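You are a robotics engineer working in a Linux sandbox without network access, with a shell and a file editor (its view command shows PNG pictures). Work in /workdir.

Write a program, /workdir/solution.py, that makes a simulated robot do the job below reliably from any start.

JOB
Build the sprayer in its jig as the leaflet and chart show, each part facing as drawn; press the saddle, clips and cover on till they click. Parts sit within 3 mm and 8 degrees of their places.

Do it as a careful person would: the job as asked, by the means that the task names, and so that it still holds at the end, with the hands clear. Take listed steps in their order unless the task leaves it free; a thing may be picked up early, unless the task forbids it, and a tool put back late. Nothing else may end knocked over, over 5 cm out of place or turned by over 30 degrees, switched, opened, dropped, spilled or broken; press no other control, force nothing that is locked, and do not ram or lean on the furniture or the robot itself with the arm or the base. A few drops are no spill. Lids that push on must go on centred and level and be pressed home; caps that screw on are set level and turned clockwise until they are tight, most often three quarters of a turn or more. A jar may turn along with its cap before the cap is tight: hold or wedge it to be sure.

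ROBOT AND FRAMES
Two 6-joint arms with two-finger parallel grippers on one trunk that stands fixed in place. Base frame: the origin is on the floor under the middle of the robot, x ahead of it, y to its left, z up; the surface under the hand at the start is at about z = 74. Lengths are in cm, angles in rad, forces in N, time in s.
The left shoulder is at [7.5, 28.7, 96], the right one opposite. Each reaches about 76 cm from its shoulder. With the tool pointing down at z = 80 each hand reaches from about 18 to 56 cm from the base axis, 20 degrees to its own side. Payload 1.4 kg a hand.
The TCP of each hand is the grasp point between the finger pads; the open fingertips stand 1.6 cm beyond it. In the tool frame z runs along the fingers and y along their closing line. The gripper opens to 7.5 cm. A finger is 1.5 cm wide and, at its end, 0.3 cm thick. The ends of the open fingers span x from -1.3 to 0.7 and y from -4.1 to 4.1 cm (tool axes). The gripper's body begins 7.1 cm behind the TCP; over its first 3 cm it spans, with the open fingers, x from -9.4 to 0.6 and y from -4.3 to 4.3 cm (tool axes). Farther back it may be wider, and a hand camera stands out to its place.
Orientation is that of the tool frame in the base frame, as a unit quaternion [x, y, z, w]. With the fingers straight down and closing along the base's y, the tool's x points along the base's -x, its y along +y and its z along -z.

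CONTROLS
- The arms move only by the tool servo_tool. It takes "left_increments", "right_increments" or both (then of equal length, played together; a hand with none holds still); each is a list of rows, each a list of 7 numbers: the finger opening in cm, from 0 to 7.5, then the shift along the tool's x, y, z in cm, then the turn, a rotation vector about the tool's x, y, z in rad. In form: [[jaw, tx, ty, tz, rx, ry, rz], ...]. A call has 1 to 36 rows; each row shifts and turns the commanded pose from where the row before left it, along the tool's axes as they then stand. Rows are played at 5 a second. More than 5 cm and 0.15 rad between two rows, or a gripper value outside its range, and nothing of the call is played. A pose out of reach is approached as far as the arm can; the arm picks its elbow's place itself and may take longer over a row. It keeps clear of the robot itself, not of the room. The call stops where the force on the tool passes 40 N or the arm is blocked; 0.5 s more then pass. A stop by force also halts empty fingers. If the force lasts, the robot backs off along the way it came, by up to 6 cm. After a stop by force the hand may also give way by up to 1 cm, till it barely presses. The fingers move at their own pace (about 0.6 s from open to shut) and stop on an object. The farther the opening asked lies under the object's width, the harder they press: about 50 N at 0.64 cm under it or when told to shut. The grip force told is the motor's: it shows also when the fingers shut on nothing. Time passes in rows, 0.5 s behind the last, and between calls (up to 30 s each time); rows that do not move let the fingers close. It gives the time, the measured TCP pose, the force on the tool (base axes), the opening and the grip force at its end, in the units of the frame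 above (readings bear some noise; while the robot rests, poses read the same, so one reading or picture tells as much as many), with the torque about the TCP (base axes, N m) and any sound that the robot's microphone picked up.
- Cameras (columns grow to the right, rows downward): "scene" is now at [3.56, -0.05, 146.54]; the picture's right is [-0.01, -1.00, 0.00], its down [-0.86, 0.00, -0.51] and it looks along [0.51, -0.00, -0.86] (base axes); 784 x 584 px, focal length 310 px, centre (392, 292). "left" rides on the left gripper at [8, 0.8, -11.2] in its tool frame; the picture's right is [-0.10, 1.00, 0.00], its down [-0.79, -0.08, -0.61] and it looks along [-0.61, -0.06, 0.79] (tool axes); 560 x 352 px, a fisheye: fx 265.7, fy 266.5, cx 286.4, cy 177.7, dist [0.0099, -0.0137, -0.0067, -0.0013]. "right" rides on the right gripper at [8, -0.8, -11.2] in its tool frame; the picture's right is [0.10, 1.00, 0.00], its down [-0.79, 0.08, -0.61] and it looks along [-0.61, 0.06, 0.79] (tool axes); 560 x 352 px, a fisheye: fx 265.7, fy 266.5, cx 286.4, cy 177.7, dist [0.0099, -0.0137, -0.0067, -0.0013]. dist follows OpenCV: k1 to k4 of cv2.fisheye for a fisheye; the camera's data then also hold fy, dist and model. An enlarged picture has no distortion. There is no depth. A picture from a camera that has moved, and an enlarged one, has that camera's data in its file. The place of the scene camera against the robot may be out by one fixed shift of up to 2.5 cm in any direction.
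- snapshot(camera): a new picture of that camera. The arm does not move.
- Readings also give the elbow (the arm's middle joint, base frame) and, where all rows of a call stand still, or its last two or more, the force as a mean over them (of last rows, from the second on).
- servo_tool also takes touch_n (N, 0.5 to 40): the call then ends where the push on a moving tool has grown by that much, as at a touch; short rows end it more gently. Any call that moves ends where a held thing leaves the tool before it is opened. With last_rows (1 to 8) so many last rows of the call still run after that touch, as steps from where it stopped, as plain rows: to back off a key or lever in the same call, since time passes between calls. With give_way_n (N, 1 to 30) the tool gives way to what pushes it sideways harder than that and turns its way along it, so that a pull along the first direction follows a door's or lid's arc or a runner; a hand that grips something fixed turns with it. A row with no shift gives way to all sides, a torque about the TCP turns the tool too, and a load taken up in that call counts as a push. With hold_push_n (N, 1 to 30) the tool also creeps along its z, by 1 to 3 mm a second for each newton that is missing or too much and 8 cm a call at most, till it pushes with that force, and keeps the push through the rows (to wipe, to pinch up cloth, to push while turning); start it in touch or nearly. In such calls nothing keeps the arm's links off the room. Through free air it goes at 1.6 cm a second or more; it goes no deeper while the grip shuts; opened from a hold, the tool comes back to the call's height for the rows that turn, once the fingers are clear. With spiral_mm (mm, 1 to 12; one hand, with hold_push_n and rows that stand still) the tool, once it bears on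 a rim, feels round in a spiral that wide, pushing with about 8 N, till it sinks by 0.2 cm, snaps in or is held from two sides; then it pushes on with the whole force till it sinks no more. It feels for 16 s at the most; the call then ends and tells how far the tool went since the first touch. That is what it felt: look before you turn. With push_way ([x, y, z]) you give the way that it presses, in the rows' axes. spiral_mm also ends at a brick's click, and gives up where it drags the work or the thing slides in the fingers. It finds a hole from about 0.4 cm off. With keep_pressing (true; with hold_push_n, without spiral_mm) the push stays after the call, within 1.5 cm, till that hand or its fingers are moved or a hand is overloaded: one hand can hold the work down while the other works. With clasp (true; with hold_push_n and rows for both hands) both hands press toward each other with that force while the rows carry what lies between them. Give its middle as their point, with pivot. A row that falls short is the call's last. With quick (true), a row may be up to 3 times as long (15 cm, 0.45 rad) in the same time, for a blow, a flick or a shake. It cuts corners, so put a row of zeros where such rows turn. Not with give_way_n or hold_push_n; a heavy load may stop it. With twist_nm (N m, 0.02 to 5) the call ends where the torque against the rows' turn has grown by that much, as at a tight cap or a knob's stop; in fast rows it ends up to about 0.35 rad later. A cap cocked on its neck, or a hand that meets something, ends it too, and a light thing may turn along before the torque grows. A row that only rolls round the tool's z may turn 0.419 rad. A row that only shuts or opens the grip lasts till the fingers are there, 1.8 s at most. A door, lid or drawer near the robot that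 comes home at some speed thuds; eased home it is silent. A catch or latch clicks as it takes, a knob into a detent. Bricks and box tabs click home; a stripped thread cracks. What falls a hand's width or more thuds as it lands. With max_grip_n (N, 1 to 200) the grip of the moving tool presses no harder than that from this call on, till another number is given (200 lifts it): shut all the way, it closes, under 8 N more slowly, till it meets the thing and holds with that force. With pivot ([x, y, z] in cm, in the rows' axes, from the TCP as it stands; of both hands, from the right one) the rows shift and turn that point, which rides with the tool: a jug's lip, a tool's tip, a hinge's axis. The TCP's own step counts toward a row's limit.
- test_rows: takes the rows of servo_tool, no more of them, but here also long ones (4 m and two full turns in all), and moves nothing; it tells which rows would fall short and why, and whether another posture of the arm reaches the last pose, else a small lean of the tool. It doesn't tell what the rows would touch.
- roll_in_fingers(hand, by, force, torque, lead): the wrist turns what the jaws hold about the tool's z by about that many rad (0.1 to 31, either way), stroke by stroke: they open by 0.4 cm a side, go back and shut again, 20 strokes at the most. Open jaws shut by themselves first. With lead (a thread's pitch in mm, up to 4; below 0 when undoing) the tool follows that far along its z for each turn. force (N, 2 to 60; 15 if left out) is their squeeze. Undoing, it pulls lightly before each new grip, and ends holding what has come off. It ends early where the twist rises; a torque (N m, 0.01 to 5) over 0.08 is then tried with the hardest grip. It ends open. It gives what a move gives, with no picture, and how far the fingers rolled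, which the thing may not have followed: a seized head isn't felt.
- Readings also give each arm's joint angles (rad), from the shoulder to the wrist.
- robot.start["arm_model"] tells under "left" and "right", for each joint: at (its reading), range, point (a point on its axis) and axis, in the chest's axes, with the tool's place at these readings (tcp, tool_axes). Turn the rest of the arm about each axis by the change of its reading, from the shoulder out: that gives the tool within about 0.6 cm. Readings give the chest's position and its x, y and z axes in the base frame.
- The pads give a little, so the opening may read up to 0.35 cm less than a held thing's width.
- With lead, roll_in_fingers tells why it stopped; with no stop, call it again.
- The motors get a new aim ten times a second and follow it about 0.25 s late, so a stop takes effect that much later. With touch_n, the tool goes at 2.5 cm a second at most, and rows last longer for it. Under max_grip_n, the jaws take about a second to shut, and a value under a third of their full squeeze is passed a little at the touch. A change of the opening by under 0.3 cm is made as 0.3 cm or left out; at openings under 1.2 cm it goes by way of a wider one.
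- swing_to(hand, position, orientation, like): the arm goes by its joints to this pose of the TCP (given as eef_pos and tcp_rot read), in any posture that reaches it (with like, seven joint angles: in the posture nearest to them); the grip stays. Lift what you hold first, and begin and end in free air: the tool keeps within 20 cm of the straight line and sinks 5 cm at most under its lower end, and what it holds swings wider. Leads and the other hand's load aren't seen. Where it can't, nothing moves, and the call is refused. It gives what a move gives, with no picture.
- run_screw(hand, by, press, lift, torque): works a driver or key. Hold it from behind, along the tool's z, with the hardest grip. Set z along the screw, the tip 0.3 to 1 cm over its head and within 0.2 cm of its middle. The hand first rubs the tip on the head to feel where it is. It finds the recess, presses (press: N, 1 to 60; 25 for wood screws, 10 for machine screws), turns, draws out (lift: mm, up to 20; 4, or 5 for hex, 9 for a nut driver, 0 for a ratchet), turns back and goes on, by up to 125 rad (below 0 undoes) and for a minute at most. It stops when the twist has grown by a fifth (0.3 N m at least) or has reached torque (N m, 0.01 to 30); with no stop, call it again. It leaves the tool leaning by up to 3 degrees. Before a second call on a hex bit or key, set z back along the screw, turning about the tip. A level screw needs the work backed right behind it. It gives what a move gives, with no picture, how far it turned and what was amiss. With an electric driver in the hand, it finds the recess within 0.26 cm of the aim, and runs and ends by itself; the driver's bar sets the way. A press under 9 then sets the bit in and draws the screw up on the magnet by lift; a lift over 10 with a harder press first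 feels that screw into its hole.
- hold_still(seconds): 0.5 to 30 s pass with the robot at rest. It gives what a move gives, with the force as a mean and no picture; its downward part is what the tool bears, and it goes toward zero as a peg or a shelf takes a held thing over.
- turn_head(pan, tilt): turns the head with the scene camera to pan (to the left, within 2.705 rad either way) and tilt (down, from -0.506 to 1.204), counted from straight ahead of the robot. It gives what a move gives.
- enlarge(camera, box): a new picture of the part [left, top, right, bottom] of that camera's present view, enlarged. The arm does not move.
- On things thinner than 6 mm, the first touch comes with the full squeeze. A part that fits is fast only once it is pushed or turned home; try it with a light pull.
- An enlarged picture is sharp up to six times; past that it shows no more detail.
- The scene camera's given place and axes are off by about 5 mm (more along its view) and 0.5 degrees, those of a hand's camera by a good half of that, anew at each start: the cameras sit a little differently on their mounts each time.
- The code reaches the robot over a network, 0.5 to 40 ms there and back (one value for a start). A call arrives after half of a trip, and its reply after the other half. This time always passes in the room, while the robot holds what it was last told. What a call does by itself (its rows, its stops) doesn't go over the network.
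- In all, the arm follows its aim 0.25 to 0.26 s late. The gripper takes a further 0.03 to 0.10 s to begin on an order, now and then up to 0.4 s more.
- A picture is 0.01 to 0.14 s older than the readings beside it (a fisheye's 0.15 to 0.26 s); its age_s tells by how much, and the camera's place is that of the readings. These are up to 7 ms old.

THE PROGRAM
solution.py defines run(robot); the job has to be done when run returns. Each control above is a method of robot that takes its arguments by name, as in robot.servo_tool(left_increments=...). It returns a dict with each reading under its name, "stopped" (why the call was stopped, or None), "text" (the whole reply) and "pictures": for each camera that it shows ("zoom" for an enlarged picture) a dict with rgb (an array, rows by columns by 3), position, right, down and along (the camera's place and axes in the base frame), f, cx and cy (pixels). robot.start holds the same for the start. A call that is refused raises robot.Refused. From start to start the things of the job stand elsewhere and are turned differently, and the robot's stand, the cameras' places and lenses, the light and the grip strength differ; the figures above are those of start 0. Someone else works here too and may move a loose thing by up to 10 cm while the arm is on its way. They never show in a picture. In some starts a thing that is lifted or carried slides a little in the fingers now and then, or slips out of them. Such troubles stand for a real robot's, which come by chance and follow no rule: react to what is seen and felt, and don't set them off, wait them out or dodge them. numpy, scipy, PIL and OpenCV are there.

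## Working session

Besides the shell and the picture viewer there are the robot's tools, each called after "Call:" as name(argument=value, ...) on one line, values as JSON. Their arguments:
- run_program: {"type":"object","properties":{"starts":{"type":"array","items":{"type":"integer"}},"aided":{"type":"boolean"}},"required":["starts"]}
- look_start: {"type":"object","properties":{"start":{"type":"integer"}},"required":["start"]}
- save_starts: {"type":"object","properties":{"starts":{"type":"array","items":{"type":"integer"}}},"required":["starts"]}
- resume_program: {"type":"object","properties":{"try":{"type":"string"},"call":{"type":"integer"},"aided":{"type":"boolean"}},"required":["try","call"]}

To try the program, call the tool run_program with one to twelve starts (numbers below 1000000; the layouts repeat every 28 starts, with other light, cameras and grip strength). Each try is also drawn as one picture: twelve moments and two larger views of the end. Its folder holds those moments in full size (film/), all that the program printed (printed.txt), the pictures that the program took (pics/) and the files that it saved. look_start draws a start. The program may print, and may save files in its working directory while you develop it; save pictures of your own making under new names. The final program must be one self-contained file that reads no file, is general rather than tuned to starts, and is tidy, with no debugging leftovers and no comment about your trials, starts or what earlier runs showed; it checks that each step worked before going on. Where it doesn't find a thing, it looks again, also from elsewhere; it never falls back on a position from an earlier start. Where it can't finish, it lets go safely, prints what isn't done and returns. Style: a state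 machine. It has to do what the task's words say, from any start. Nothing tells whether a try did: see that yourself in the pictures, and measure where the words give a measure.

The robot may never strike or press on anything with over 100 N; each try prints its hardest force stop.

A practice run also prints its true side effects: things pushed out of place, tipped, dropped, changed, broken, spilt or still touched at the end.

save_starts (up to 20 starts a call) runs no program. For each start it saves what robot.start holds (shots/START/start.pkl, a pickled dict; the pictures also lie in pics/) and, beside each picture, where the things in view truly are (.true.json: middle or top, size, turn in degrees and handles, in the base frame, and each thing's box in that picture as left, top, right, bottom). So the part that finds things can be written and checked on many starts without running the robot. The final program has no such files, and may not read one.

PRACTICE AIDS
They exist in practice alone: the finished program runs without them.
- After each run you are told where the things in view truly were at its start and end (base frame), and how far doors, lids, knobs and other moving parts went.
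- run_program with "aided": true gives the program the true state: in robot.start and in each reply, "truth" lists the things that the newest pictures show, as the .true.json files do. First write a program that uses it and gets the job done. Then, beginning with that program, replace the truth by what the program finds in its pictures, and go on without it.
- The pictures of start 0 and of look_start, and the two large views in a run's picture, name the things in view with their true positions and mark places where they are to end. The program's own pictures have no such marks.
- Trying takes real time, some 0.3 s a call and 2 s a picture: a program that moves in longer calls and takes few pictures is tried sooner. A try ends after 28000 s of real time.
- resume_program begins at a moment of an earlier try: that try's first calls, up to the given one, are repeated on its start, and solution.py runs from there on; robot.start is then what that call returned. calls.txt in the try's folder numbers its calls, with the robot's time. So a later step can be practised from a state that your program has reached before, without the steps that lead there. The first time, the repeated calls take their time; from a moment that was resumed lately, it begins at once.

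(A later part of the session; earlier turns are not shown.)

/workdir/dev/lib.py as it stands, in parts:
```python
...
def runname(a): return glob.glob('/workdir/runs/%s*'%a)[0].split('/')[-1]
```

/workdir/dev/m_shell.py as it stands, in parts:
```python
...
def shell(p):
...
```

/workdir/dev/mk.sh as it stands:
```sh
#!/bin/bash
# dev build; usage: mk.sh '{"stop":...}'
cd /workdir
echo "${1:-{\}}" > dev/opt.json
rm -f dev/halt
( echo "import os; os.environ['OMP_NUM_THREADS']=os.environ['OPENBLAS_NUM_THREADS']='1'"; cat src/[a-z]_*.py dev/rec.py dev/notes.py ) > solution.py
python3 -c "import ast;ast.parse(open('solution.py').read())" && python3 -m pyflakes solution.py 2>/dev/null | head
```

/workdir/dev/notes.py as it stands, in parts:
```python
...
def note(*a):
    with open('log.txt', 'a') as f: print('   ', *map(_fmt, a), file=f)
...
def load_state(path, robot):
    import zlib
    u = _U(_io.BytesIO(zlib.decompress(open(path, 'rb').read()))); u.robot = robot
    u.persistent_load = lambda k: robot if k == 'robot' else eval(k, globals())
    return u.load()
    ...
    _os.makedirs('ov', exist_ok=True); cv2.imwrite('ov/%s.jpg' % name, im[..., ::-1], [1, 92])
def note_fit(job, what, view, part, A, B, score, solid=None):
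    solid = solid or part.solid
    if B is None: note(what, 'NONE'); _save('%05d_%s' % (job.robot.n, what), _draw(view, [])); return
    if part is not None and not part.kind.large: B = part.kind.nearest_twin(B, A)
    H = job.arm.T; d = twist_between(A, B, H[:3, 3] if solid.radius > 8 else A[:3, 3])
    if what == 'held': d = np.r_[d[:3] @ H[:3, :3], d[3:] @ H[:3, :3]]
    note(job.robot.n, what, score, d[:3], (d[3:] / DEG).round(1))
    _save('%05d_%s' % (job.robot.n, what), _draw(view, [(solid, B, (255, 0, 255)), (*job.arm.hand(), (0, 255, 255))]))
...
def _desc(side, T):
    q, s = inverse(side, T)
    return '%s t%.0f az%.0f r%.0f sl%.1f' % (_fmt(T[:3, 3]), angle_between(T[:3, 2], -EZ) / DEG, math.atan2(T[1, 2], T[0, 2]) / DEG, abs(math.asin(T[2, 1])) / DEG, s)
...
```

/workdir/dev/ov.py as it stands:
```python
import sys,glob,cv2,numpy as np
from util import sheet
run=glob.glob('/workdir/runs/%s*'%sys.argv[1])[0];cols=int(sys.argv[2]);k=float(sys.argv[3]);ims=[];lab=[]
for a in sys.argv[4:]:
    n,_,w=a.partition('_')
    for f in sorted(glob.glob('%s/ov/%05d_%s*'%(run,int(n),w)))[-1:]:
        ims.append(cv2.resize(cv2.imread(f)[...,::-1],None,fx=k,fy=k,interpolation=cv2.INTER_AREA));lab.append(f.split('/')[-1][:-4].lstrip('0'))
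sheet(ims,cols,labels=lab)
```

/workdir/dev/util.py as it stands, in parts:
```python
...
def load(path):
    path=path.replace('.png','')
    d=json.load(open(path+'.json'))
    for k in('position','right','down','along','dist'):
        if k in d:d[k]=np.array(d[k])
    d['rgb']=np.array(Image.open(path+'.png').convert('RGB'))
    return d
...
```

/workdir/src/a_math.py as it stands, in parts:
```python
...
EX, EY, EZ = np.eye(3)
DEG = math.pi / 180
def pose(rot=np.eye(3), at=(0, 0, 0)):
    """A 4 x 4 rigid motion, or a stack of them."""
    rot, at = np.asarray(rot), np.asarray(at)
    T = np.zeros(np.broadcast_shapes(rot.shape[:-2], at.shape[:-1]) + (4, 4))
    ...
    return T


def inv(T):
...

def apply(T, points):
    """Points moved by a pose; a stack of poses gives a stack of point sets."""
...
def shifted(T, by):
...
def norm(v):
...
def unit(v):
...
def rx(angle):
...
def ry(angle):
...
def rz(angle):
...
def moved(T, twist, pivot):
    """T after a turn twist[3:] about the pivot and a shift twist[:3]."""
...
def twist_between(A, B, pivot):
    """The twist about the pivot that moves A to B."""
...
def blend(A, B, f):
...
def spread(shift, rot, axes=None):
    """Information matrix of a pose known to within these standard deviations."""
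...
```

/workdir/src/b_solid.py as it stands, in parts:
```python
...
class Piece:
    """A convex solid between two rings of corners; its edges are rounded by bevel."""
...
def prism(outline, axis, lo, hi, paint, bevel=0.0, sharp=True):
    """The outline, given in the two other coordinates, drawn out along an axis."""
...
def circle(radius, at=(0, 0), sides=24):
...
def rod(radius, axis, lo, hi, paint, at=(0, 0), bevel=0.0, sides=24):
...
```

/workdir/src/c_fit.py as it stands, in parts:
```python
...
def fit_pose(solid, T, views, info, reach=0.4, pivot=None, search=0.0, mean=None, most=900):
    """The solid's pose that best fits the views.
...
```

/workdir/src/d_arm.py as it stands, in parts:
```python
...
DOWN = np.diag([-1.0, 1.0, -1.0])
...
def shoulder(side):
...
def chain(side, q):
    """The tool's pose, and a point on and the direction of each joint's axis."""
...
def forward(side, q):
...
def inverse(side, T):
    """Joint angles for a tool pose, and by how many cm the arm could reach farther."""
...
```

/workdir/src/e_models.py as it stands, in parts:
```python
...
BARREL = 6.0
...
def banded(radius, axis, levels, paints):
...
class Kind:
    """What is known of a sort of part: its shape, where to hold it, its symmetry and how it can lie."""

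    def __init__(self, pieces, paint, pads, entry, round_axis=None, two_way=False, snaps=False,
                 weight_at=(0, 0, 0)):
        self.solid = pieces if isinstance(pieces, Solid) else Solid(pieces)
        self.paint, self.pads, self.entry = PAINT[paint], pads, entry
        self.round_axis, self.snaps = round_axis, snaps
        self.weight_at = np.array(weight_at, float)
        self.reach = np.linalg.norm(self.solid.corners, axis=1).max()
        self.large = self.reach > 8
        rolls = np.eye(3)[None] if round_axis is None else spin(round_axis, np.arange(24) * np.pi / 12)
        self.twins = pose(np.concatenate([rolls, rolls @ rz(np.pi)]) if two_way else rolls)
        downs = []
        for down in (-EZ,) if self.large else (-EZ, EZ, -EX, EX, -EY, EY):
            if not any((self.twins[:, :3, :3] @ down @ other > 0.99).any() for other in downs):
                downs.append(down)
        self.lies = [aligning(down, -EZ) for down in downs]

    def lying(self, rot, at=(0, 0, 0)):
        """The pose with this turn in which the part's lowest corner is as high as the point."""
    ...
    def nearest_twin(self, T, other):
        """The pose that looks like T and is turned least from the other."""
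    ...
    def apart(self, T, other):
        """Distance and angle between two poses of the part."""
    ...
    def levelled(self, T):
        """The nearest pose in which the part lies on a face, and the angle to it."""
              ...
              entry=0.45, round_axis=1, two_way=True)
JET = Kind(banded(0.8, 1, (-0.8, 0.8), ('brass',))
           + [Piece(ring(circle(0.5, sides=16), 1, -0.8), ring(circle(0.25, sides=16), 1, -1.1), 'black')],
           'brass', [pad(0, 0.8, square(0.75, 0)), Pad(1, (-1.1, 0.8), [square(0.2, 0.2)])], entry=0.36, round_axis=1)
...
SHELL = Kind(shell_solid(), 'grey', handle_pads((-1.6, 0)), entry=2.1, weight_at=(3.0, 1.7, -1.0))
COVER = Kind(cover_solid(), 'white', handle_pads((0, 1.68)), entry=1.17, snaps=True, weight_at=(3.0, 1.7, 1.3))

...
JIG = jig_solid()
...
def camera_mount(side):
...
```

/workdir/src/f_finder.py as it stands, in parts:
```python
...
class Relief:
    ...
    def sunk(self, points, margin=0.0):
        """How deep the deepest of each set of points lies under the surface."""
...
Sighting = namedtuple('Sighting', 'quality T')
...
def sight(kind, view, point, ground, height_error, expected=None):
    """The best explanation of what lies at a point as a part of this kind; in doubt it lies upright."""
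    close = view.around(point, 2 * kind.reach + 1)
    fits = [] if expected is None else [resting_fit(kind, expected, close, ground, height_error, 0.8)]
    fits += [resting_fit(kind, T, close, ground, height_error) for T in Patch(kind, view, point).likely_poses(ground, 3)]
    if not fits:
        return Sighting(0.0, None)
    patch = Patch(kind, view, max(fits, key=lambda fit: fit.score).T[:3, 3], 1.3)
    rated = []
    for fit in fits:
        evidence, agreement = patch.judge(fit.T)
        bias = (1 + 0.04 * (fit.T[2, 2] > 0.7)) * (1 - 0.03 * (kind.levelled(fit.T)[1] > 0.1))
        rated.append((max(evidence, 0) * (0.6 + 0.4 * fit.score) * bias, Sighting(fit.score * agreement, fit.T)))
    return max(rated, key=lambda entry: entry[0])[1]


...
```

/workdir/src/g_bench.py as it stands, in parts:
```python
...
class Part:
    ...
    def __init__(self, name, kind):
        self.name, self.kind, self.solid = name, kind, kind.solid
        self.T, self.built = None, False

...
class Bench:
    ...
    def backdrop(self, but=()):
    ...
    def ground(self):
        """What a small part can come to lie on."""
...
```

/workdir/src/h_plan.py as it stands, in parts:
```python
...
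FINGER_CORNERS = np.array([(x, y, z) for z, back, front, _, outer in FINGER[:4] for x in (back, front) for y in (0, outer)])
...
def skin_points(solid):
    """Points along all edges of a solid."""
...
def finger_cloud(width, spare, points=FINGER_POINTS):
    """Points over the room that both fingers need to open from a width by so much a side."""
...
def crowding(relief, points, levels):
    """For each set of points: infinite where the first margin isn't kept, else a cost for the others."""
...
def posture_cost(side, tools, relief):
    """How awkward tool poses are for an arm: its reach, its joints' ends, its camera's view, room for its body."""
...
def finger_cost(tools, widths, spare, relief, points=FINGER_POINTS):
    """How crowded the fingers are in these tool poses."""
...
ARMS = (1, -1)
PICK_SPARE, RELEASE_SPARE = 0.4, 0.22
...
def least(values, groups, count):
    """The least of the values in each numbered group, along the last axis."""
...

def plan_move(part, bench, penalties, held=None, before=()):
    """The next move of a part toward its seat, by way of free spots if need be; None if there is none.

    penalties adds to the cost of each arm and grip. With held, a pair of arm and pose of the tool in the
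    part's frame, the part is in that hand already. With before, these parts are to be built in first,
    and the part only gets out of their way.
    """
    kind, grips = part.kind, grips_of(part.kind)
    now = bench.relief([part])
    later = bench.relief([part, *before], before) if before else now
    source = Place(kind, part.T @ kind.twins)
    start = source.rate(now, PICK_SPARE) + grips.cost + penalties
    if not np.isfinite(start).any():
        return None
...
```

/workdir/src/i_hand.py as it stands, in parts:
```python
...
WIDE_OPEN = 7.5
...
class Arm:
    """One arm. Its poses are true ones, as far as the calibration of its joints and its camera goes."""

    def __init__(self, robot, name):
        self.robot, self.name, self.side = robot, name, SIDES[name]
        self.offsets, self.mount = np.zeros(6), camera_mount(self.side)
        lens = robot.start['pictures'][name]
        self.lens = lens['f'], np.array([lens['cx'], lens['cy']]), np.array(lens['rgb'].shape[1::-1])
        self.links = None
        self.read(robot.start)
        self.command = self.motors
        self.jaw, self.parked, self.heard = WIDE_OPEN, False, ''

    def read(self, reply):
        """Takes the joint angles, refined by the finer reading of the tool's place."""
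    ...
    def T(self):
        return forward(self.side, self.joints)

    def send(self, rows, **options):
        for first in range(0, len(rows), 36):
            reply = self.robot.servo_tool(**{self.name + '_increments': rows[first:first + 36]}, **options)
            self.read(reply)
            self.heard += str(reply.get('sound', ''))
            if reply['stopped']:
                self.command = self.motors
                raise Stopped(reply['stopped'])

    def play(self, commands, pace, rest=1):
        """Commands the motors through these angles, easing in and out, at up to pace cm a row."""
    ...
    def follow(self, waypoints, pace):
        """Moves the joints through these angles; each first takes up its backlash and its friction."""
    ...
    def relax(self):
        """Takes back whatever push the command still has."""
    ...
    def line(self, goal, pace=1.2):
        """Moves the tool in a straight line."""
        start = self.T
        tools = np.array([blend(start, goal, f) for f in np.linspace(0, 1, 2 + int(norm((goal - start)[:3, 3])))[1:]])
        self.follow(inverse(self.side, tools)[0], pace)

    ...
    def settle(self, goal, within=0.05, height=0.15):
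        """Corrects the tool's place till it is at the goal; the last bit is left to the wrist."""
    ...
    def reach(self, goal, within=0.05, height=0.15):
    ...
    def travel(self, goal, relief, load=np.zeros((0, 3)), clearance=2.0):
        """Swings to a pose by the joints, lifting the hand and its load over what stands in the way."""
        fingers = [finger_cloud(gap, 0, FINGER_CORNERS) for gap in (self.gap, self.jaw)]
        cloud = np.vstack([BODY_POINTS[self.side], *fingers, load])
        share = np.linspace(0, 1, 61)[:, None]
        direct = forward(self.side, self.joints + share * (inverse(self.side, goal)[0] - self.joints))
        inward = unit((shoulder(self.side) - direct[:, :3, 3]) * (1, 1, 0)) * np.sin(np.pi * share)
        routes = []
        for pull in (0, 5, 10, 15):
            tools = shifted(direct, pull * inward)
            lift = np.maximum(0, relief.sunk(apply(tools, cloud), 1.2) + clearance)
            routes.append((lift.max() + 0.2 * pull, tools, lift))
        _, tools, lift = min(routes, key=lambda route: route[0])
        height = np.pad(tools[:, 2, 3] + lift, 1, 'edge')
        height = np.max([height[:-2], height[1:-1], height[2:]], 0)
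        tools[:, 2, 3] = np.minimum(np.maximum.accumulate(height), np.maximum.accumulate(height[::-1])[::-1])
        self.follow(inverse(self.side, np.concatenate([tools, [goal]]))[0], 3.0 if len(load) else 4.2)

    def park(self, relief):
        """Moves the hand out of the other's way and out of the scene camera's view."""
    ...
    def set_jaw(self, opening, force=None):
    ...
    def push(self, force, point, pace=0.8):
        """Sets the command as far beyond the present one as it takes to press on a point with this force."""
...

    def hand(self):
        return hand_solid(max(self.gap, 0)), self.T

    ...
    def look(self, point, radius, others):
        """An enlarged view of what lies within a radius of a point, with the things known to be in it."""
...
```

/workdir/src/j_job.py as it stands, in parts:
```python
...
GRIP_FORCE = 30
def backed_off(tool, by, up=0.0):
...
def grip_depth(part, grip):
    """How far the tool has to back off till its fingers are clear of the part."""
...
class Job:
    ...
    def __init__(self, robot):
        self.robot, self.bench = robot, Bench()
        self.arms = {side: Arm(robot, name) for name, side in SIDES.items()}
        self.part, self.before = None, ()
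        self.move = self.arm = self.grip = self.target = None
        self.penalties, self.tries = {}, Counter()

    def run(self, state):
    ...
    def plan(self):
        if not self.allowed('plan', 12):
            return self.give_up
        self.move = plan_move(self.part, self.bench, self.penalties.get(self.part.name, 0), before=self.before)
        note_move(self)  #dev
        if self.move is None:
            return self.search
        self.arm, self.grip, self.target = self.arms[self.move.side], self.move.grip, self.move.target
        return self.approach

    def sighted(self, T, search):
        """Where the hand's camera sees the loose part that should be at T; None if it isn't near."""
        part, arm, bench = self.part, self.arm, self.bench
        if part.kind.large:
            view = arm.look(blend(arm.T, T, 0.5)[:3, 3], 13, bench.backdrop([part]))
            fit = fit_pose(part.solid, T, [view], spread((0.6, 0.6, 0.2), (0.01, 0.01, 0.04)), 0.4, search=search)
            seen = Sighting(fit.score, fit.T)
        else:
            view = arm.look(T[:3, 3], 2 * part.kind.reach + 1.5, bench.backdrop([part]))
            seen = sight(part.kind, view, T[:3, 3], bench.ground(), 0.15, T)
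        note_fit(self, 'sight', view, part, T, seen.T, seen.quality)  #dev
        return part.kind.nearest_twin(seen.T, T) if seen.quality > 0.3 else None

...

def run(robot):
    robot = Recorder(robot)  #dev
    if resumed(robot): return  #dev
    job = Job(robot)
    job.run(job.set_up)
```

View /tmp/a.png

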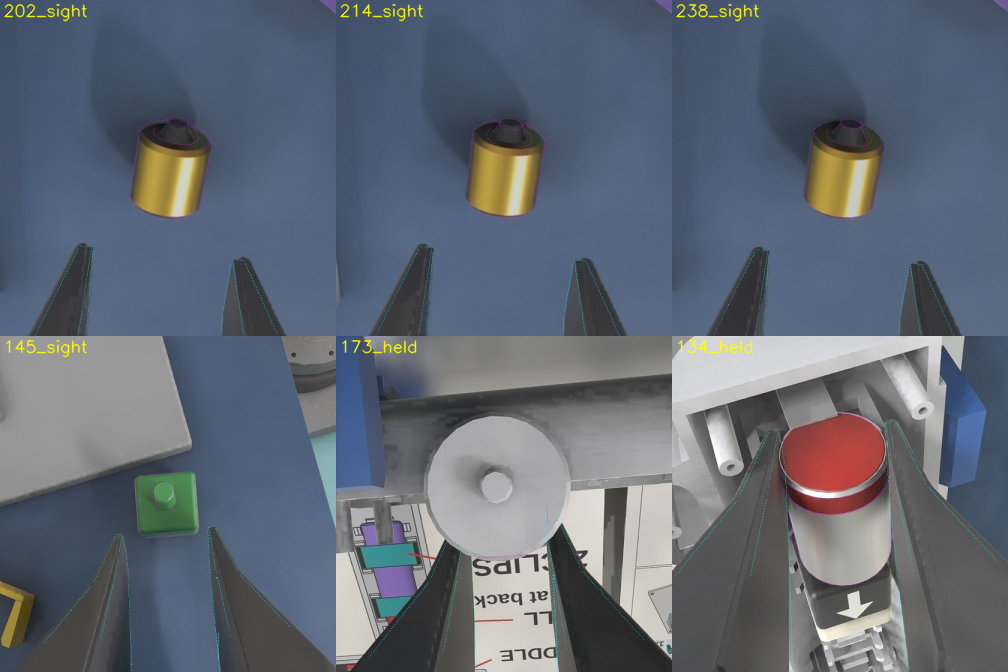

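```bash
cd /workdir; python3 - <<'E'
import re
def sub(f,a,b,n=1):
    s=open(f).read(); assert s.count(a)>=1,(f,a); open(f,'w').write(s.replace(a,b) if n==0 else s.replace(a,b,n))
f='src/i_hand.py'
sub(f,'''    """One arm. Its poses are true ones, as far as the calibration of its joints and its camera goes."""
''','''    """One arm. Its poses are corrected by the calibration, and near the work by a bias that the camera measures."""
''')
sub(f,"self.offsets, self.mount = np.zeros(6), camera_mount(self.side)","self.offsets, self.mount, self.bias = np.zeros(6), camera_mount(self.side), pose()")
sub(f,"""        return forward(self.side, self.joints)

""","""        return self.bias @ forward(self.side, self.joints)

""")
sub(f,"self.heard += str(reply.get('sound', ''))","self.clicked |= 'click' in reply['text'].lower()\n            note_reply(reply)  #dev")
sub(f,"self.jaw, self.parked, self.heard = WIDE_OPEN, False, ''","self.jaw, self.parked, self.clicked = WIDE_OPEN, False, False")
sub(f,"self.follow(inverse(self.side, tools)[0], pace)","self.follow(inverse(self.side, inv(self.bias) @ tools)[0], pace)")
sub(f,"""        fingers = [finger_cloud(gap""","""        self.bias = pose()
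        fingers = [finger_cloud(gap""")
sub(f,"""    def hand(self):""","""    def correct(self, change, view):
        \"\"\"Takes it that the hand, and the view that it has just taken, truly lie changed by so much.\"\"\"
        self.bias, view.T = change @ self.bias, change @ view.T
        view.others[-1] = self.hand()

    def hand(self):""")
f='src/e_models.py'
sub(f,"""JET = Kind(banded(0.8, 1, (-0.8, 0.8), ('brass',))
           + [Piece(""","""JET = Kind([rod(0.8, 1, -0.8, 0.8, 'brass', bevel=0.09), prism(circle(0.7, sides=12), 1, -0.805, 0.805, 'any', sharp=False),
            Piece(""")
f='src/f_finder.py'
sub(f,"""        rated.append((max(evidence""","""        bias *= 1 + 0.08 * (expected is not None and kind.apart(fit.T, expected)[1] < 0.3)
        rated.append((max(evidence""")
f='src/h_plan.py'
sub(f,"def plan_move(part, bench, penalties, held=None, before=()):","def plan_move(part, bench, penalties, before=()):")
sub(f,"""    penalties adds to the cost of each arm and grip. With held, a pair of arm and pose of the tool in the
    part's frame, the part is in that hand already. With before, these parts are to be built in first,
    and the part only gets out of their way.""","""    penalties adds to the cost of each arm and grip. With before, these parts are to be built in first,
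    and the part only gets out of their way.""")
open(f,'a').write('''

# ---------------------------------------------------------------- postures for looking and pressing

def tool_turns(side, point):
    """Many ways to turn a hand that works at a point, with its fingers more or less down."""
    heading = math.atan2(*(point - shoulder(side))[1::-1])
    tilt, roll, yaw = (a.ravel() * DEG for a in np.meshgrid(np.arange(-30, 61, 5), (-20, 0, 20), np.arange(-105, 106, 15)))
    return rz(heading) @ ry(-tilt) @ rx(roll) @ rz(yaw) @ DOWN


def plan_view(point, relief, distance, sides, earlier=()):
    """An arm and a pose from which its camera looks freely down at a point, unlike the earlier lines of sight."""
    options = []
    for side in sides:
        rots, mount = tool_turns(side, point), camera_mount(side)
        rays = rots @ mount[:3, :3] @ unit((0, -0.2, 1))
        eyes = point - distance * rays
        tools = pose(rots, eyes - rots @ mount[:3, 3])
        line = point - rays[:, None] * np.arange(1.5, 9, 0.3)[:, None]
        cost = posture_cost(side, tools, relief) + 5 * rays[:, 2] + 4 * np.clip(relief.sunk(line, 0.3) + 0.5, 0, 1.5)
        cost += crowding(relief, apply(tools, finger_cloud(4, 0, FINGER_CORNERS)), [(1.2, 1.5)])
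        cost += sum(3 * np.clip(1 - np.linalg.norm(rays - ray, axis=1) / 0.8, 0, 1) for ray in earlier)
        options.append((cost.min(), side, tools[cost.argmin()]))
    cost, side, tool = min(options, key=lambda option: option[0])
    return (side, tool) if np.isfinite(cost) else None


def plan_press(point, relief):
    """An arm and a pose in which its shut fingertips stand on a point and pressing twists its wrist least."""
    options, tips = [], finger_cloud(0, 0, FINGER_CORNERS[:4])
    for side in ARMS:
        rots = tool_turns(side, point)
        corners = tips @ np.swapaxes(rots, 1, 2)
        bearing = np.exp(-(corners[..., 2:] - corners[..., 2:].min(1, keepdims=True)) / 0.08)
        offsets = (corners * bearing).sum(1) / bearing.sum(1)
        offsets[:, 2] = corners[..., 2].min(1)
        tools = pose(rots, point - offsets)
        _, joints, axes = chain(side, inverse(side, tools)[0])
        levers = np.linalg.norm(np.cross(axes, point - joints)[:, 3:, 2], axis=1)
        cost = posture_cost(side, tools, relief) + 0.25 * levers + finger_cost(shifted(tools, 0.3 * EZ), 0 * levers, 0, relief)
        options.append((cost.min(), side, tools[cost.argmin()]))
    cost, side, tool = min(options, key=lambda option: option[0])
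    return (side, tool) if np.isfinite(cost) else None
''')
s=open('src/j_job.py').read()
i=s.index("    def sighted(self");j=s.index("def run(robot)")
new='''    def sighted(self, T):
        """Where the hand's camera sees the loose part that should be at T; None if it isn't near."""
        part, arm, bench = self.part, self.arm, self.bench
        if part.kind.large:
            view = arm.look(blend(arm.T, T, 0.5)[:3, 3], 13, bench.backdrop([part]))
            fit = fit_pose(part.solid, T, [view], spread((0.6, 0.6, 0.2), (0.01, 0.01, 0.04)), 0.4, search=1.0)
            seen = Sighting(fit.score - 0.25, fit.T)
        else:
            view = arm.look(T[:3, 3], 2 * part.kind.reach + 1.5, bench.backdrop([part]))
            seen = sight(part.kind, view, T[:3, 3], bench.ground(), 0.15, T)
        note_fit(self, 'sight', view, part, T, seen.T, seen.quality)  #dev
        return part.kind.nearest_twin(seen.T, T) if seen.quality > 0.2 else None

    def approach(self):
        part, arm, bench, source = self.part, self.arm, self.bench, self.move.source
        relief, depth = bench.relief(), grip_depth(part, self.grip)
        self.arms[-arm.side].park(relief)
        arm.jaw = min(WIDE_OPEN, self.move.width + 2 * PICK_SPARE)
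        arm.travel(backed_off(source @ self.grip, depth + 2.5, 1.0), relief)
        for last in (False, True):
            seen = self.sighted(source)
            if seen is None:
                part.T = None
                return self.search
            shift, angle = part.kind.apart(seen, source)
            part.T = source = seen
            if shift > 1.0 or angle > 0.2:
                return self.plan
            arm.reach(backed_off(source @ self.grip, 0 if last else depth), *((0.08, 0.1) if last else (0.3, 0.4)))
            note('reach', twist_between(arm.T, backed_off(source @ self.grip, 0 if last else depth), arm.T[:3, 3])[:3])  #dev
        return self.grasp

    def grasp(self):
        part, arm = self.part, self.arm
        self.grip = inv(part.T) @ arm.T
        arm.set_jaw(0, GRIP_FORCE)
        note('gap', arm.gap, self.move.width, 'F', arm.force)  #dev
        if not -0.5 < arm.gap - self.move.width < 0.3:
            return self.let_go
        arm.line(shifted(arm.T, 2.5 * EZ))
        return self.carry if self.measure_grip(self.look_at_load(), 0.6) else self.let_go

    def held(self):
        return self.arm.T @ inv(self.grip)

    def look_at_load(self):
        part, arm = self.part, self.arm
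        middle = blend(arm.T, self.held(), 0.5 if part.kind.large else 1)[:3, 3]
        return arm.look(middle, 13 if part.kind.large else max(4.5, part.kind.reach + 1.5), self.bench.backdrop([part]))

    def measure_grip(self, view, search=0.0):
        """Measures how the part lies in the fingers, and tells whether it is there."""
        part, arm, T = self.part, self.arm, self.held()
        info = spread((0.15, 0.08, 0.15), (0.04, 0.1, 0.04), arm.T)
        fit = fit_pose(part.solid, T, [view], info, 0.3, arm.T[:3, 3], search)
        note_fit(self, 'held', view, part, T, fit.T, fit.score, count=fit.count)  #dev
        if fit.score > 0.35:
            self.grip = inv(fit.T) @ arm.T
        return fit.score > 0.35

    def anchor(self, view, T, doubt):
        """Corrects the arm's bias by where a view shows the shell, or the jig; the part in work is at T."""
        bench = self.bench
        solid, base = (SHELL.solid, bench.shell.T) if bench.shell.built else (JIG, bench.jig)
        others = view.others
        view.others = [thing for thing in others if thing[0] is not solid] + [(self.part.solid, T)]
        fit = fit_pose(solid, base, [view], spread(doubt, doubt / 30), 0.25, self.arm.T[:3, 3], 1.5 * doubt)
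        note_fit(self, 'base', view, None, base, fit.T, fit.score, solid, count=fit.count)  #dev
        view.others = others
        if fit.score > 0.3:
            self.arm.correct(base @ inv(fit.T), view)
        return fit.score > 0.3

    def carry(self):
        part, arm = self.part, self.arm
        rise = part.kind.entry + 1.5 if self.move.seats else 1.5
        arm.travel(shifted(self.move.target, rise * EZ) @ self.grip, self.bench.relief([part]),
                   apply(inv(self.grip), skin_points(part.solid)[::3]))
        return self.align if self.move.seats else self.put_down

    def seat_error(self, offset=(0, 0, 0)):
        """The twist that would take the held part to its target, or so far from it."""
        held = self.held()
        return twist_between(held, self.part.kind.nearest_twin(shifted(self.move.target, offset), held), held[:3, 3])

    def mouth(self):
        """How far above its target the part begins to enter its seat."""
        return max(0.0, self.bench.seat(self.part)[2, 3] + self.part.kind.entry - self.move.target[2, 3])

    def align(self):
        """Brings the part just over the mouth of its seat."""
        part, arm = self.part, self.arm
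        offset = (0.35 + self.mouth()) * EZ
        for doubt in (0.3, 0.12, 0.12, 0.12):
            view = self.look_at_load()
            if not (self.measure_grip(view, 0.3) and self.anchor(view, self.held(), doubt)):
                return self.give_up
            error = self.seat_error(offset)
            note('align', error[:3], error[3:] / DEG)  #dev
            arm.settle(moved(arm.T, error, self.held()[:3, 3]), 0.04, 0.25)
            note('  left', self.seat_error(offset)[:3], self.seat_error(offset)[3:] / DEG)  #dev
            if norm(error[:2]) < 0.15 and abs(error[2]) < 0.4 and norm(error[3:]) * part.kind.reach < 0.25:
                break
        return self.insert

    def insert(self):
        part, arm = self.part, self.arm
        arm.line(shifted(arm.T, (self.seat_error()[2] - 0.1) * EZ), 0.4)
        note('down', self.seat_error()[:3], arm.force)  #dev
        for _ in range(2):
            if self.seat_error()[2] < -0.03:
                arm.push(-2.0 * EZ, arm.T[:3, 3])
                note('push', self.seat_error()[:3], arm.force)  #dev
        view = self.look_at_load()
        self.measure_grip(view, 0.3)
        self.anchor(view, self.held(), 0.12)
        note('inserted', self.seat_error()[:3], self.seat_error()[3:] / DEG)  #dev
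        return self.release

    def put_down(self):
        part, arm, target = self.part, self.arm, self.move.target
        if not self.measure_grip(self.look_at_load(), 0.3):
            return self.give_up
        T = part.kind.nearest_twin(target @ self.move.grip @ inv(self.grip), target)
        level = part.kind.levelled(T)[0] if part.kind.levelled(target)[1] < 0.05 else T
        floor = apply(target, part.solid.corners)[:, 2].min()
        goal = part.kind.lying(level[:3, :3], (*level[:2, 3], floor)) @ inv(T) @ target @ self.move.grip
        arm.reach(shifted(goal, 0.5 * EZ), 0.3, 0.3)
        arm.line(shifted(goal, -0.2 * EZ), 0.5)
        note('down', twist_between(arm.T, goal, goal[:3, 3]), arm.force)  #dev
        return self.release

    def release(self):
        part, arm = self.part, self.arm
        part.T, tool = self.held(), arm.T
        arm.relax()
        arm.set_jaw(self.move.width + 2 * (RELEASE_SPARE if self.move.seats else PICK_SPARE))
        note('released', arm.gap, twist_between(tool, arm.T, tool[:3, 3]))  #dev
        depth = grip_depth(part, self.grip)
        arm.line(backed_off(tool, depth), 0.8)
        arm.line(backed_off(tool, depth + 1.5, 1.0))
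        return self.check if self.move.seats else self.relocate

    def relocate(self):
        part = self.part
        part.T = self.sighted(part.T)
        return self.choose

    def let_go(self):
        arm = self.arm
        tool = arm.T
        arm.set_jaw(max(arm.gap, self.move.width) + 2 * PICK_SPARE)
        arm.line(backed_off(tool, 4, 1.0))
        self.part.T = None
        return self.search

    def go(self, side, tool):
        """Takes an empty hand to a pose, with the other one out of its way."""
        relief, self.arm = self.bench.relief(), self.arms[side]
        self.arms[-side].park(relief)
        self.arm.travel(tool, relief)

    def look_at_seat(self, doubt):
        part, arm, seat = self.part, self.arm, self.bench.seat(self.part)
        view = arm.look(blend(arm.T, seat, 0.7 if part.kind.large else 1)[:3, 3], 14 if part.kind.large else 5.5,
                        self.bench.backdrop([part]))
        return [view] if self.anchor(view, part.T, doubt) else []

    def check(self):
        """Measures how the part lies in its seat; in doubt, from more sides."""
        part, bench = self.part, self.bench
        seat, views = bench.seat(part), self.look_at_seat(0.2)
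        for looks in range(3):
            if looks:
                found = plan_view(seat[:3, 3], bench.relief(), 20, [self.arm.side],
                                  [unit(seat[:3, 3] - view.T[:3, 3]) for view in views])
                if not found:
                    break
                self.go(*found)
                views = self.look_at_seat(0.3) + views
            if not views:
                continue
            fit = max((fit_pose(part.solid, T, views, spread(0.25, 0.08), 0.3, search=search)
                       for T, search in ((part.kind.nearest_twin(seat, part.T), 0), (part.T, 0.6))), key=lambda fit: fit.score)
            shift, angle = part.kind.apart(fit.T, seat)
            note_fit(self, 'placed', views[0], part, part.kind.nearest_twin(seat, part.T), fit.T, fit.score, count=fit.count)  #dev
            note('CHECK', part.name, shift, angle / DEG)  #dev
            if fit.score > 0.4 and fit.count > 40:
                part.T = fit.T
                if part.kind.snaps and not part.pressed:
                    return self.press
                if shift < 0.24 and angle < 5 * DEG:
                    part.T, part.built = fit.T if part is bench.shell else seat, True
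                    return self.choose
        return self.give_up

    def press(self):
        part, bench = self.part, self.bench
        for spot in part.kind.press_at:
            point = apply(part.T, spot)
            side, tool = plan_press(point, bench.relief())
            arm = self.arms[side]
            arm.jaw, arm.clicked = 0.0, False
            self.go(side, shifted(tool, 2 * EZ))
            note('press', arm.name, _desc(side, tool))  #dev
            self.look_at_seat(0.3)
            arm.reach(shifted(tool, 0.5 * EZ), 0.08, 0.2)
            arm.line(shifted(tool, -0.1 * EZ), 0.5)
            note('touch', (arm.T - tool)[:3, 3], arm.force)  #dev
            touching = arm.command
            for _ in range(7):
                if not arm.clicked:
                    arm.push(-4.0 * EZ, point)
                    note('push', (arm.T - tool)[:3, 3], arm.force, arm.clicked)  #dev
            arm.play([touching], 1.0)
            arm.line(shifted(tool, 2 * EZ))
            if arm.clicked:
                break
        arm.set_jaw(4.0)
        part.pressed = True
        return self.check

    def finish(self):
        for arm in self.arms.values():
            arm.park(self.bench.relief())

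    def give_up(self):
        print('Not done:', ', '.join(part.name for part in self.bench.parts if not part.built))


'''
s=s[:i]+new+s[j:]
s=s.replace("self.move = self.arm = self.grip = self.target = None","self.move = self.arm = self.grip = None").replace("self.arm, self.grip, self.target = self.arms[self.move.side], self.move.grip, self.move.target","self.arm, self.grip = self.arms[self.move.side], self.move.grip")
open('src/j_job.py','w').write(s)
sub('src/g_bench.py',"self.T, self.built = None, False","self.T, self.built, self.pressed = None, False, False")
f='src/e_models.py'
sub(f,"""two_way=False, snaps=False,
                 weight_at=(0, 0, 0)):""","""two_way=False, snaps=False,
                 weight_at=(0, 0, 0), press_at=()):""")
sub(f,"        self.weight_at = np.array(weight_at, float)\n","        self.weight_at = np.array(weight_at, float)\n        self.press_at = press_at or [(0, 0, self.solid.hi[2])]\n")
sub(f,"snaps=True, weight_at=(3.0, 1.7, 1.3))","snaps=True, weight_at=(3.0, 1.7, 1.3),\n             press_at=[(2.0, 1.0, 1.94), (BARREL, -6.0, 2.53), (BARREL, 6.0, 2.75), (-8.2, 4.0, 1.94)])")
f='dev/notes.py'
sub(f,"score, solid=None):","score, solid=None, count=None):")
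sub(f,"note(job.robot.n, what, score, d[:3], (d[3:] / DEG).round(1))","note(job.robot.n, what, score, d[:3], (d[3:] / DEG).round(1), '' if count is None else 'n%d' % count)\n    with open('fits.pkl', 'ab') as f: _pk.dump((job.robot.n, what, job.part.name, A, B, score, view.T, view.f, view.centre, H, job.arm.gap, job.arm.side), f)")
open(f,'a').write('''_KNOWN = ('t:', 'left', 'right', 'chest', 'head')
def note_reply(reply):
    extra = [l for l in reply['text'].split('\\n') if not l.startswith(_KNOWN)]
    if extra or reply['stopped']: note('REPLY', reply['t'], reply['stopped'], [k for k in reply if not k.startswith(_KNOWN + ('truth', 'stopped', 'text')) and k != 't'], extra)
''')
E
dev/mk.sh '{"resume":["014_start0",200],"patch":"for a in job.arms.values(): a.bias=pose(); a.clicked=False\nfor p in job.bench.parts: p.pressed=False"}'
```

```text
(no output)
```

Call:
resume_program(try="014_start0", call=200, aided=true)

```text
start 0: the program ran to its end; ended at 486 s after 90 calls; force stops 0; side effects: none; picture: runs/015_start0/film.png
truly, at the start (base frame, cm): lower shell middle [58.9, 27.9, 75.8], turned -93.0 degrees; pump motor middle [39.7, 12.3, 75.3], turned 53.0 degrees; water pump middle [33.3, 13.5, 75.7], turned -171.0 degrees; inline filter middle [36.4, 18.2, 75.7], turned -15.0 degrees; inlet valve middle [34.3, 42.0, 75.6], turned -11.0 degrees; lamp board middle [35.7, 30.0, 76.4], turned -90.0 degrees; brass jet middle [35.4, 5.6, 74.8], turned -95.0 degrees; battery cell middle [34.0, 0.0, 74.9], turned -122.0 degrees; control board middle [38.4, -33.2, 76.1], turned -84.0 degrees; charging board middle [41.6, -39.1, 76.1], turned -84.0 degrees; trigger switch middle [57.8, -20.0, 75.1], turned -51.0 degrees; motor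 saddle middle [42.4, 43.7, 74.6], turned -127.0 degrees; cell clip middle [35.8, -19.1, 74.6], turned 64.0 degrees; cell clip middle [33.2, -10.8, 74.6], turned 110.0 degrees; vented cover middle [56.7, -34.3, 75.3], turned -92.0 degrees; kitting board middle [38.3, 27.5, 75.0], turned -90.0 degrees
truly, at the end (base frame, cm): lower shell middle [50.8, -3.0, 77.3], turned -90.0 degrees; pump motor middle [56.8, 3.3, 78.0], turned -91.0 degrees; water pump middle [56.8, -1.2, 78.1], turned -90.0 degrees; inline filter middle [56.7, -5.3, 78.0], turned -90.0 degrees; inlet valve middle [56.0, -9.0, 78.2], turned -90.0 degrees; lamp board middle [35.7, 30.0, 76.4], turned -90.0 degrees; brass jet middle [56.9, -12.7, 77.9], turned -88.0 degrees; battery cell middle [34.0, 0.0, 74.9], turned -122.0 degrees; control board middle [38.4, -33.2, 76.1], turned -84.0 degrees; charging board middle [41.6, -39.1, 76.1], turned -84.0 degrees; trigger switch middle [57.8, -20.0, 75.1], turned -51.0 degrees; motor saddle middle [42.4, 43.7, 74.6], turned -127.0 degrees; cell clip middle [35.8, -19.1, 74.6], turned 64.0 degrees; cell clip middle [33.2, -10.8, 74.6], turned 110.0 degrees; vented cover middle [56.7, -34.3, 75.3], turned -92.0 degrees; kitting board middle [38.3, 27.5, 75.0], turned -90.0 degrees
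Not done: lamp board, trigger switch, battery cell, charging board, control board, far cell clip, near cell clip, motor saddle, vented cover
calls 290 sim 486.0 real 453
```

```bash
cd /workdir; cat runs/015_start0/log.txt | cut -c1-150
```

```text
200 t=327 real=253 choose inline filter
200 t=327 real=253 plan brass jet
    R w1.6 c4.3 [35.04 4.90 76.12] t5 az-3 r5 sl5.6 -> [55.74 -14.00 79.36] t15 az-2 r15 sl4.9 SEAT
200 t=327 real=254 approach brass jet
    202 sight 0.24 [-0.07 0.08 -0.21] [4.10 -0.30 -3.10] 
    reach [-0.003 -0.002 -0.078]
    204 sight 0.26 [0.07 0.03 0.20] [0.20 -0.00 0.20] 
    reach [0.02 0.10 -0.00]
210 t=341 real=268 grasp brass jet
    gap 1.48 1.60 F [-1.90 -1.50 0.70]
    213 held 0.54 [0.11 0.04 0.22] [0.00 -0.10 -0.40] n96
213 t=345 real=272 carry brass jet
214 t=348 real=276 align brass jet
    215 held 0.61 [-0.003 0.001 -0.008] [-0.00 -0.50 0.10] n91
    215 base 0.71 [0.20 0.11 0.03] [0.10 -0.10 0.70] n279
    align [0.29 0.08 -1.08] [-0.42 0.01 0.64]
      left [-0.00 -0.00 0.14] [0.11 -0.00 0.02]
    220 held 0.64 [0.024 0.006 -0.016] [-0.00 0.60 0.60] n93
    220 base 0.71 [-0.004 0.041 0.021] [-0.000 0.000 0.000] n274
    align [0.00 0.06 0.14] [0.47 -0.01 0.83]
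      left [0.03 0.00 0.26] [0.20 -0.01 0.00]
225 t=359 real=290 insert brass jet
    down [0.07 0.04 -0.30] [-0.80 -0.50 1.50]
    push [0.06 0.03 -0.23] [-2.00 -0.70 4.40]
    push [0.09 0.01 -0.16] [-0.90 0.30 7.60]
    229 held 0.65 [0.018 -0.002 -0.033] [0.00 -0.10 0.00] n95
    229 base 0.72 [-0.02 -0.03 -0.18] [-0.00 0.10 0.00] n282
    inserted [0.07 -0.01 -0.37] [-0.06 0.00 0.13]
229 t=364 real=298 release brass jet
    released 1.88 [0.09 -0.03 0.34 -0.00 -0.00 -0.01]
233 t=372 real=304 check brass jet
    234 base 0.66 [-0.08 -0.16 0.22] [0.00 -0.10 -0.40] n530
    234 placed 0.48 [0.08 -0.12 0.06] [1.60 -0.00 1.00] n90
    CHECK brass jet 0.16 1.87
234 t=372 real=306 choose brass jet
234 t=372 real=306 plan lamp board
    NO PLAN
234 t=372 real=307 search lamp board
    survey: jig [50.43 -3.94] boards [1, -1] missing []
244 t=377 real=330 choose lamp board
244 t=377 real=330 plan lamp board
    R w3.4 c8.3 [36.09 28.99 78.27] t53 az89 r0 sl2.2 -> [56.11 -12.76 79.95] t52 az89 r0 sl4.6 SEAT
244 t=377 real=330 approach lamp board
    246 sight 0.37 [-0.01 0.11 0.48] [-0.10 -0.10 0.60] 
    reach [-0.05 -0.08 -0.17]
    248 sight 0.34 [0.07 1.30 -0.23] [123.20 -8.80 -123.20] 
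248 t=399 real=344 plan lamp board
    NO PLAN
248 t=399 real=344 search lamp board
    survey: jig [50.43 -3.94] boards [1, -1] missing []
258 t=407 real=367 choose lamp board
258 t=407 real=367 plan lamp board
    R w3.4 c8.3 [36.09 28.99 78.27] t53 az89 r0 sl2.2 -> [56.11 -12.76 79.95] t52 az89 r0 sl4.6 SEAT
258 t=407 real=368 approach lamp board
    260 sight 0.37 [-0.01 0.10 0.45] [-0.10 -0.10 0.80] 
    reach [-0.05 -0.05 -0.18]
    262 sight 0.30 [-0.10 0.46 0.05] [-16.50 0.10 -5.80] 
262 t=428 real=379 plan lamp board
    NO PLAN
262 t=428 real=380 search lamp board
    survey: jig [50.43 -3.94] boards [1, -1] missing []
272 t=436 real=403 choose lamp board
272 t=436 real=403 plan lamp board
    R w3.4 c8.3 [36.09 28.99 78.27] t53 az89 r0 sl2.2 -> [56.11 -12.76 79.95] t52 az89 r0 sl4.6 SEAT
272 t=436 real=403 approach lamp board
    274 sight 0.38 [-0.07 0.17 0.49] [-0.10 -0.00 0.70] 
    reach [-0.13 -0.04 -0.28]
    276 sight 0.48 [0.12 1.04 -0.19] [-125.70 5.70 125.30] 
276 t=457 real=416 plan lamp board
    NO PLAN
276 t=457 real=416 search lamp board
    survey: jig [50.43 -3.94] boards [1, -1] missing []
286 t=465 real=439 choose lamp board
286 t=465 real=439 plan lamp board
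    R w3.4 c8.3 [36.09 28.99 78.27] t53 az89 r0 sl2.2 -> [56.11 -12.76 79.95] t52 az89 r0 sl4.6 SEAT
286 t=465 real=439 approach lamp board
    288 sight 0.37 [-0.05 0.13 0.47] [-0.10 0.00 0.80] 
    reach [-0.17 0.03 -0.18]
    290 sight 0.33 [-0.07 0.41 -0.04] [-15.80 -0.00 -5.90] 
290 t=486 real=453 plan lamp board
    NO PLAN
290 t=486 real=453 search lamp board
290 t=486 real=453 give_up lamp board
```

```bash
cd /workdir/dev; python3 ov.py 015 3 0.7 246_sight 248_sight 262_sight 229_held 234_placed 204_sight
```

```text
(no output)
```

View /tmp/a.png

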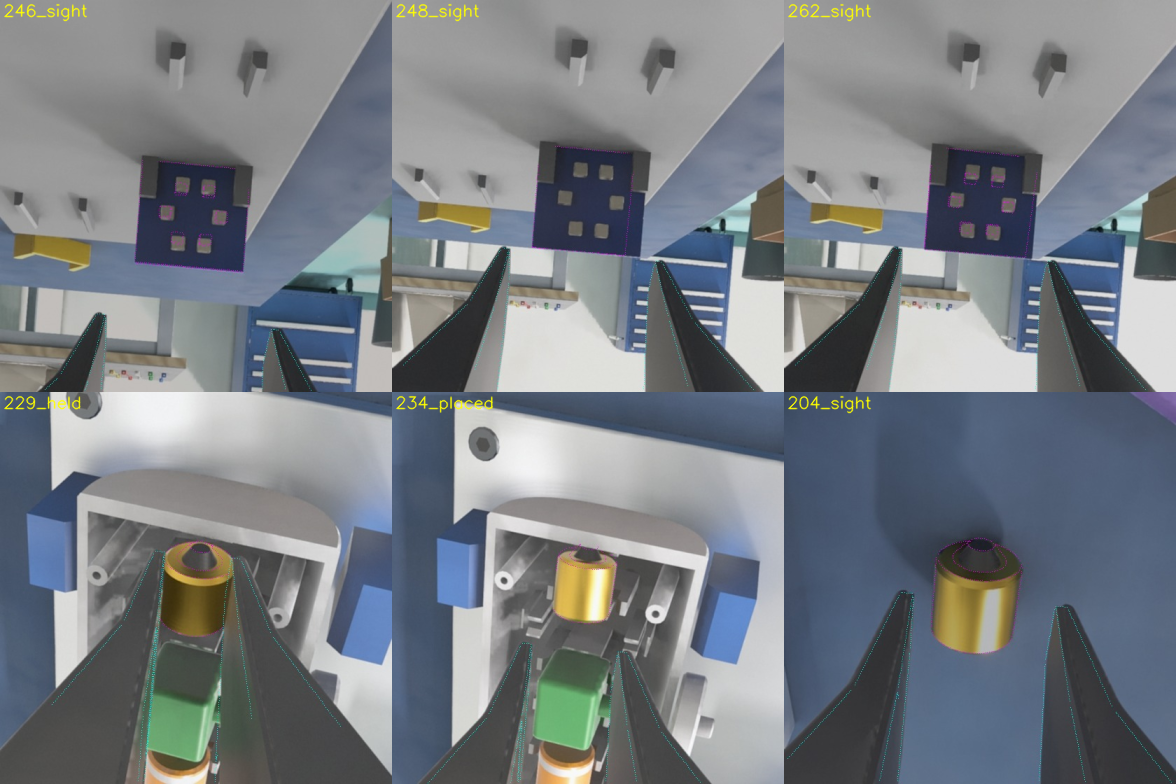

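```bash
cd /workdir/dev; cat >> lib.py <<'E'
def fits(run):
    f=open('/workdir/runs/%s/fits.pkl'%runname(run),'rb');L=[]
    while True:
        try:L.append(pickle.load(f))
        except EOFError:return L
class Recorder: pass
exec(open('/workdir/dev/notes.py').read())
def note(*a): print('   ',*map(_fmt,a))
def state(run,n):
    fs=sorted(_g.glob('/workdir/runs/%s/states/*.pkl'%runname(run)))
    return load_state([f for f in fs if int(f[-9:-4])<=n][-1],None)[0]
E
python3 - <<'E'
from lib import *
j=state('015',229);b=j.bench;S=b.shell.T
H=inv(S)@j.arm.T;print('tips',apply(H,finger_cloud(j.arm.gap+.1,0,FINGER_CORNERS[:4])));print('part',(inv(S)@j.held())[:3,3],'target',(inv(S)@j.move.target)[:3,3]);print('plan tips',apply(inv(S)@j.move.target@j.move.grip,finger_cloud(1.6,0,FINGER_CORNERS[:4])))
print(inv(j.grip)[:3,3],inv(j.move.grip)[:3,3])
j=state('014',134);b=j.bench;S=b.shell.T@inv(j.move.target)@j.target if 0 else j.target@inv(j.move.target)@b.shell.T
j.arm.bias=pose()
H=inv(S)@j.arm.T;print('tips',apply(H,finger_cloud(j.arm.gap+.1,0,FINGER_CORNERS[:4])));print('part',(inv(S)@j.held())[:3,3],'target',(inv(b.shell.T)@j.move.target)[:3,3]);print('plan tips',apply(inv(b.shell.T)@j.move.target@j.move.grip,finger_cloud(2.7,0,FINGER_CORNERS[:4])))
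print(inv(j.grip)[:3,3],inv(j.move.grip)[:3,3])
E
```

```text
Traceback (most recent call last):
  File "<stdin>", line 1, in <module>
  File "/workdir/dev/lib.py", line 90, in <module>
    exec(open('/workdir/dev/notes.py').read())
    ~~~~^^^^^^^^^^^^^^^^^^^^^^^^^^^^^^^^^^^^^^
  File "<string>", line 7, in <module>
NameError: name '_tm' is not defined
```

```bash
cd /workdir/dev; sed -i 's/^class Recorder: pass/class Recorder: pass\n_tm=time;_pk=pickle/' lib.py; sed -i "s/^    u.persistent_load = lambda k: robot if k == 'robot' else eval(k, globals())/    u.persistent_load = lambda k: robot if k == 'robot' else eval(k, globals())/" notes.py
python3 - <<'E'
from lib import *
j=state('015',229);b=j.bench;S=b.shell.T
H=inv(S)@j.arm.T;print('tips',apply(H,finger_cloud(j.arm.gap+.1,0,FINGER_CORNERS[:4])));print('part',(inv(S)@j.held())[:3,3],'target',(inv(S)@j.move.target)[:3,3]);print('plan tips',apply(inv(S)@j.move.target@j.move.grip,finger_cloud(1.6,0,FINGER_CORNERS[:4])))
print(inv(j.grip)[:3,3],inv(j.move.grip)[:3,3])
j=state('014',134);b=j.bench;S=j.target@inv(j.move.target)@b.shell.T
j.arm.bias=pose()
H=inv(S)@j.arm.T;print('tips',apply(H,finger_cloud(j.arm.gap+.1,0,FINGER_CORNERS[:4])));print('part',(inv(S)@j.held())[:3,3],'target',(inv(b.shell.T)@j.move.target)[:3,3]);print('plan tips',apply(inv(b.shell.T)@j.move.target@j.move.grip,finger_cloud(2.7,0,FINGER_CORNERS[:4])))
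print(inv(j.grip)[:3,3],inv(j.move.grip)[:3,3])
E
```

```text
tips [[  6.762  -9.28    0.53 ]
 [  6.985  -9.279   0.588]
 [  6.762 -10.419   0.542]
 [  6.984 -10.419   0.601]
 [  5.234  -9.284   0.128]
 [  5.012  -9.284   0.069]
 [  5.234 -10.424   0.14 ]
 [  5.012 -10.424   0.082]]
part [ 5.933 -9.548  0.413] target [ 6.    -9.551  0.047]
plan tips [[  6.84   -9.321   0.003]
 [  7.062  -9.321   0.062]
 [  6.84  -10.461   0.003]
 [  7.062 -10.461   0.062]
 [  5.295  -9.321  -0.411]
 [  5.072  -9.321  -0.471]
 [  5.295 -10.461  -0.411]
 [  5.072 -10.461  -0.471]]
[-0.313  0.042  1.485] [-0.35 -0.    1.32]
tips [[ 5.006  7.792 -0.344]
 [ 4.784  7.793 -0.406]
 [ 5.097  8.887 -0.647]
 [ 4.876  8.888 -0.709]
 [ 7.595  7.778  0.387]
 [ 7.816  7.777  0.449]
 [ 7.686  8.873  0.084]
 [ 7.908  8.872  0.146]]
part [6.149 6.619 0.476] target [6.    6.706 0.04 ]
plan tips [[ 4.76   7.851 -0.548]
 [ 4.538  7.851 -0.608]
 [ 4.836  8.952 -0.833]
 [ 4.614  8.952 -0.893]
 [ 7.368  7.851  0.151]
 [ 7.59   7.851  0.21 ]
 [ 7.444  8.952 -0.134]
 [ 7.666  8.952 -0.075]]
[-1.833 -0.016  1.445] [-1.75  -0.     1.638]
```

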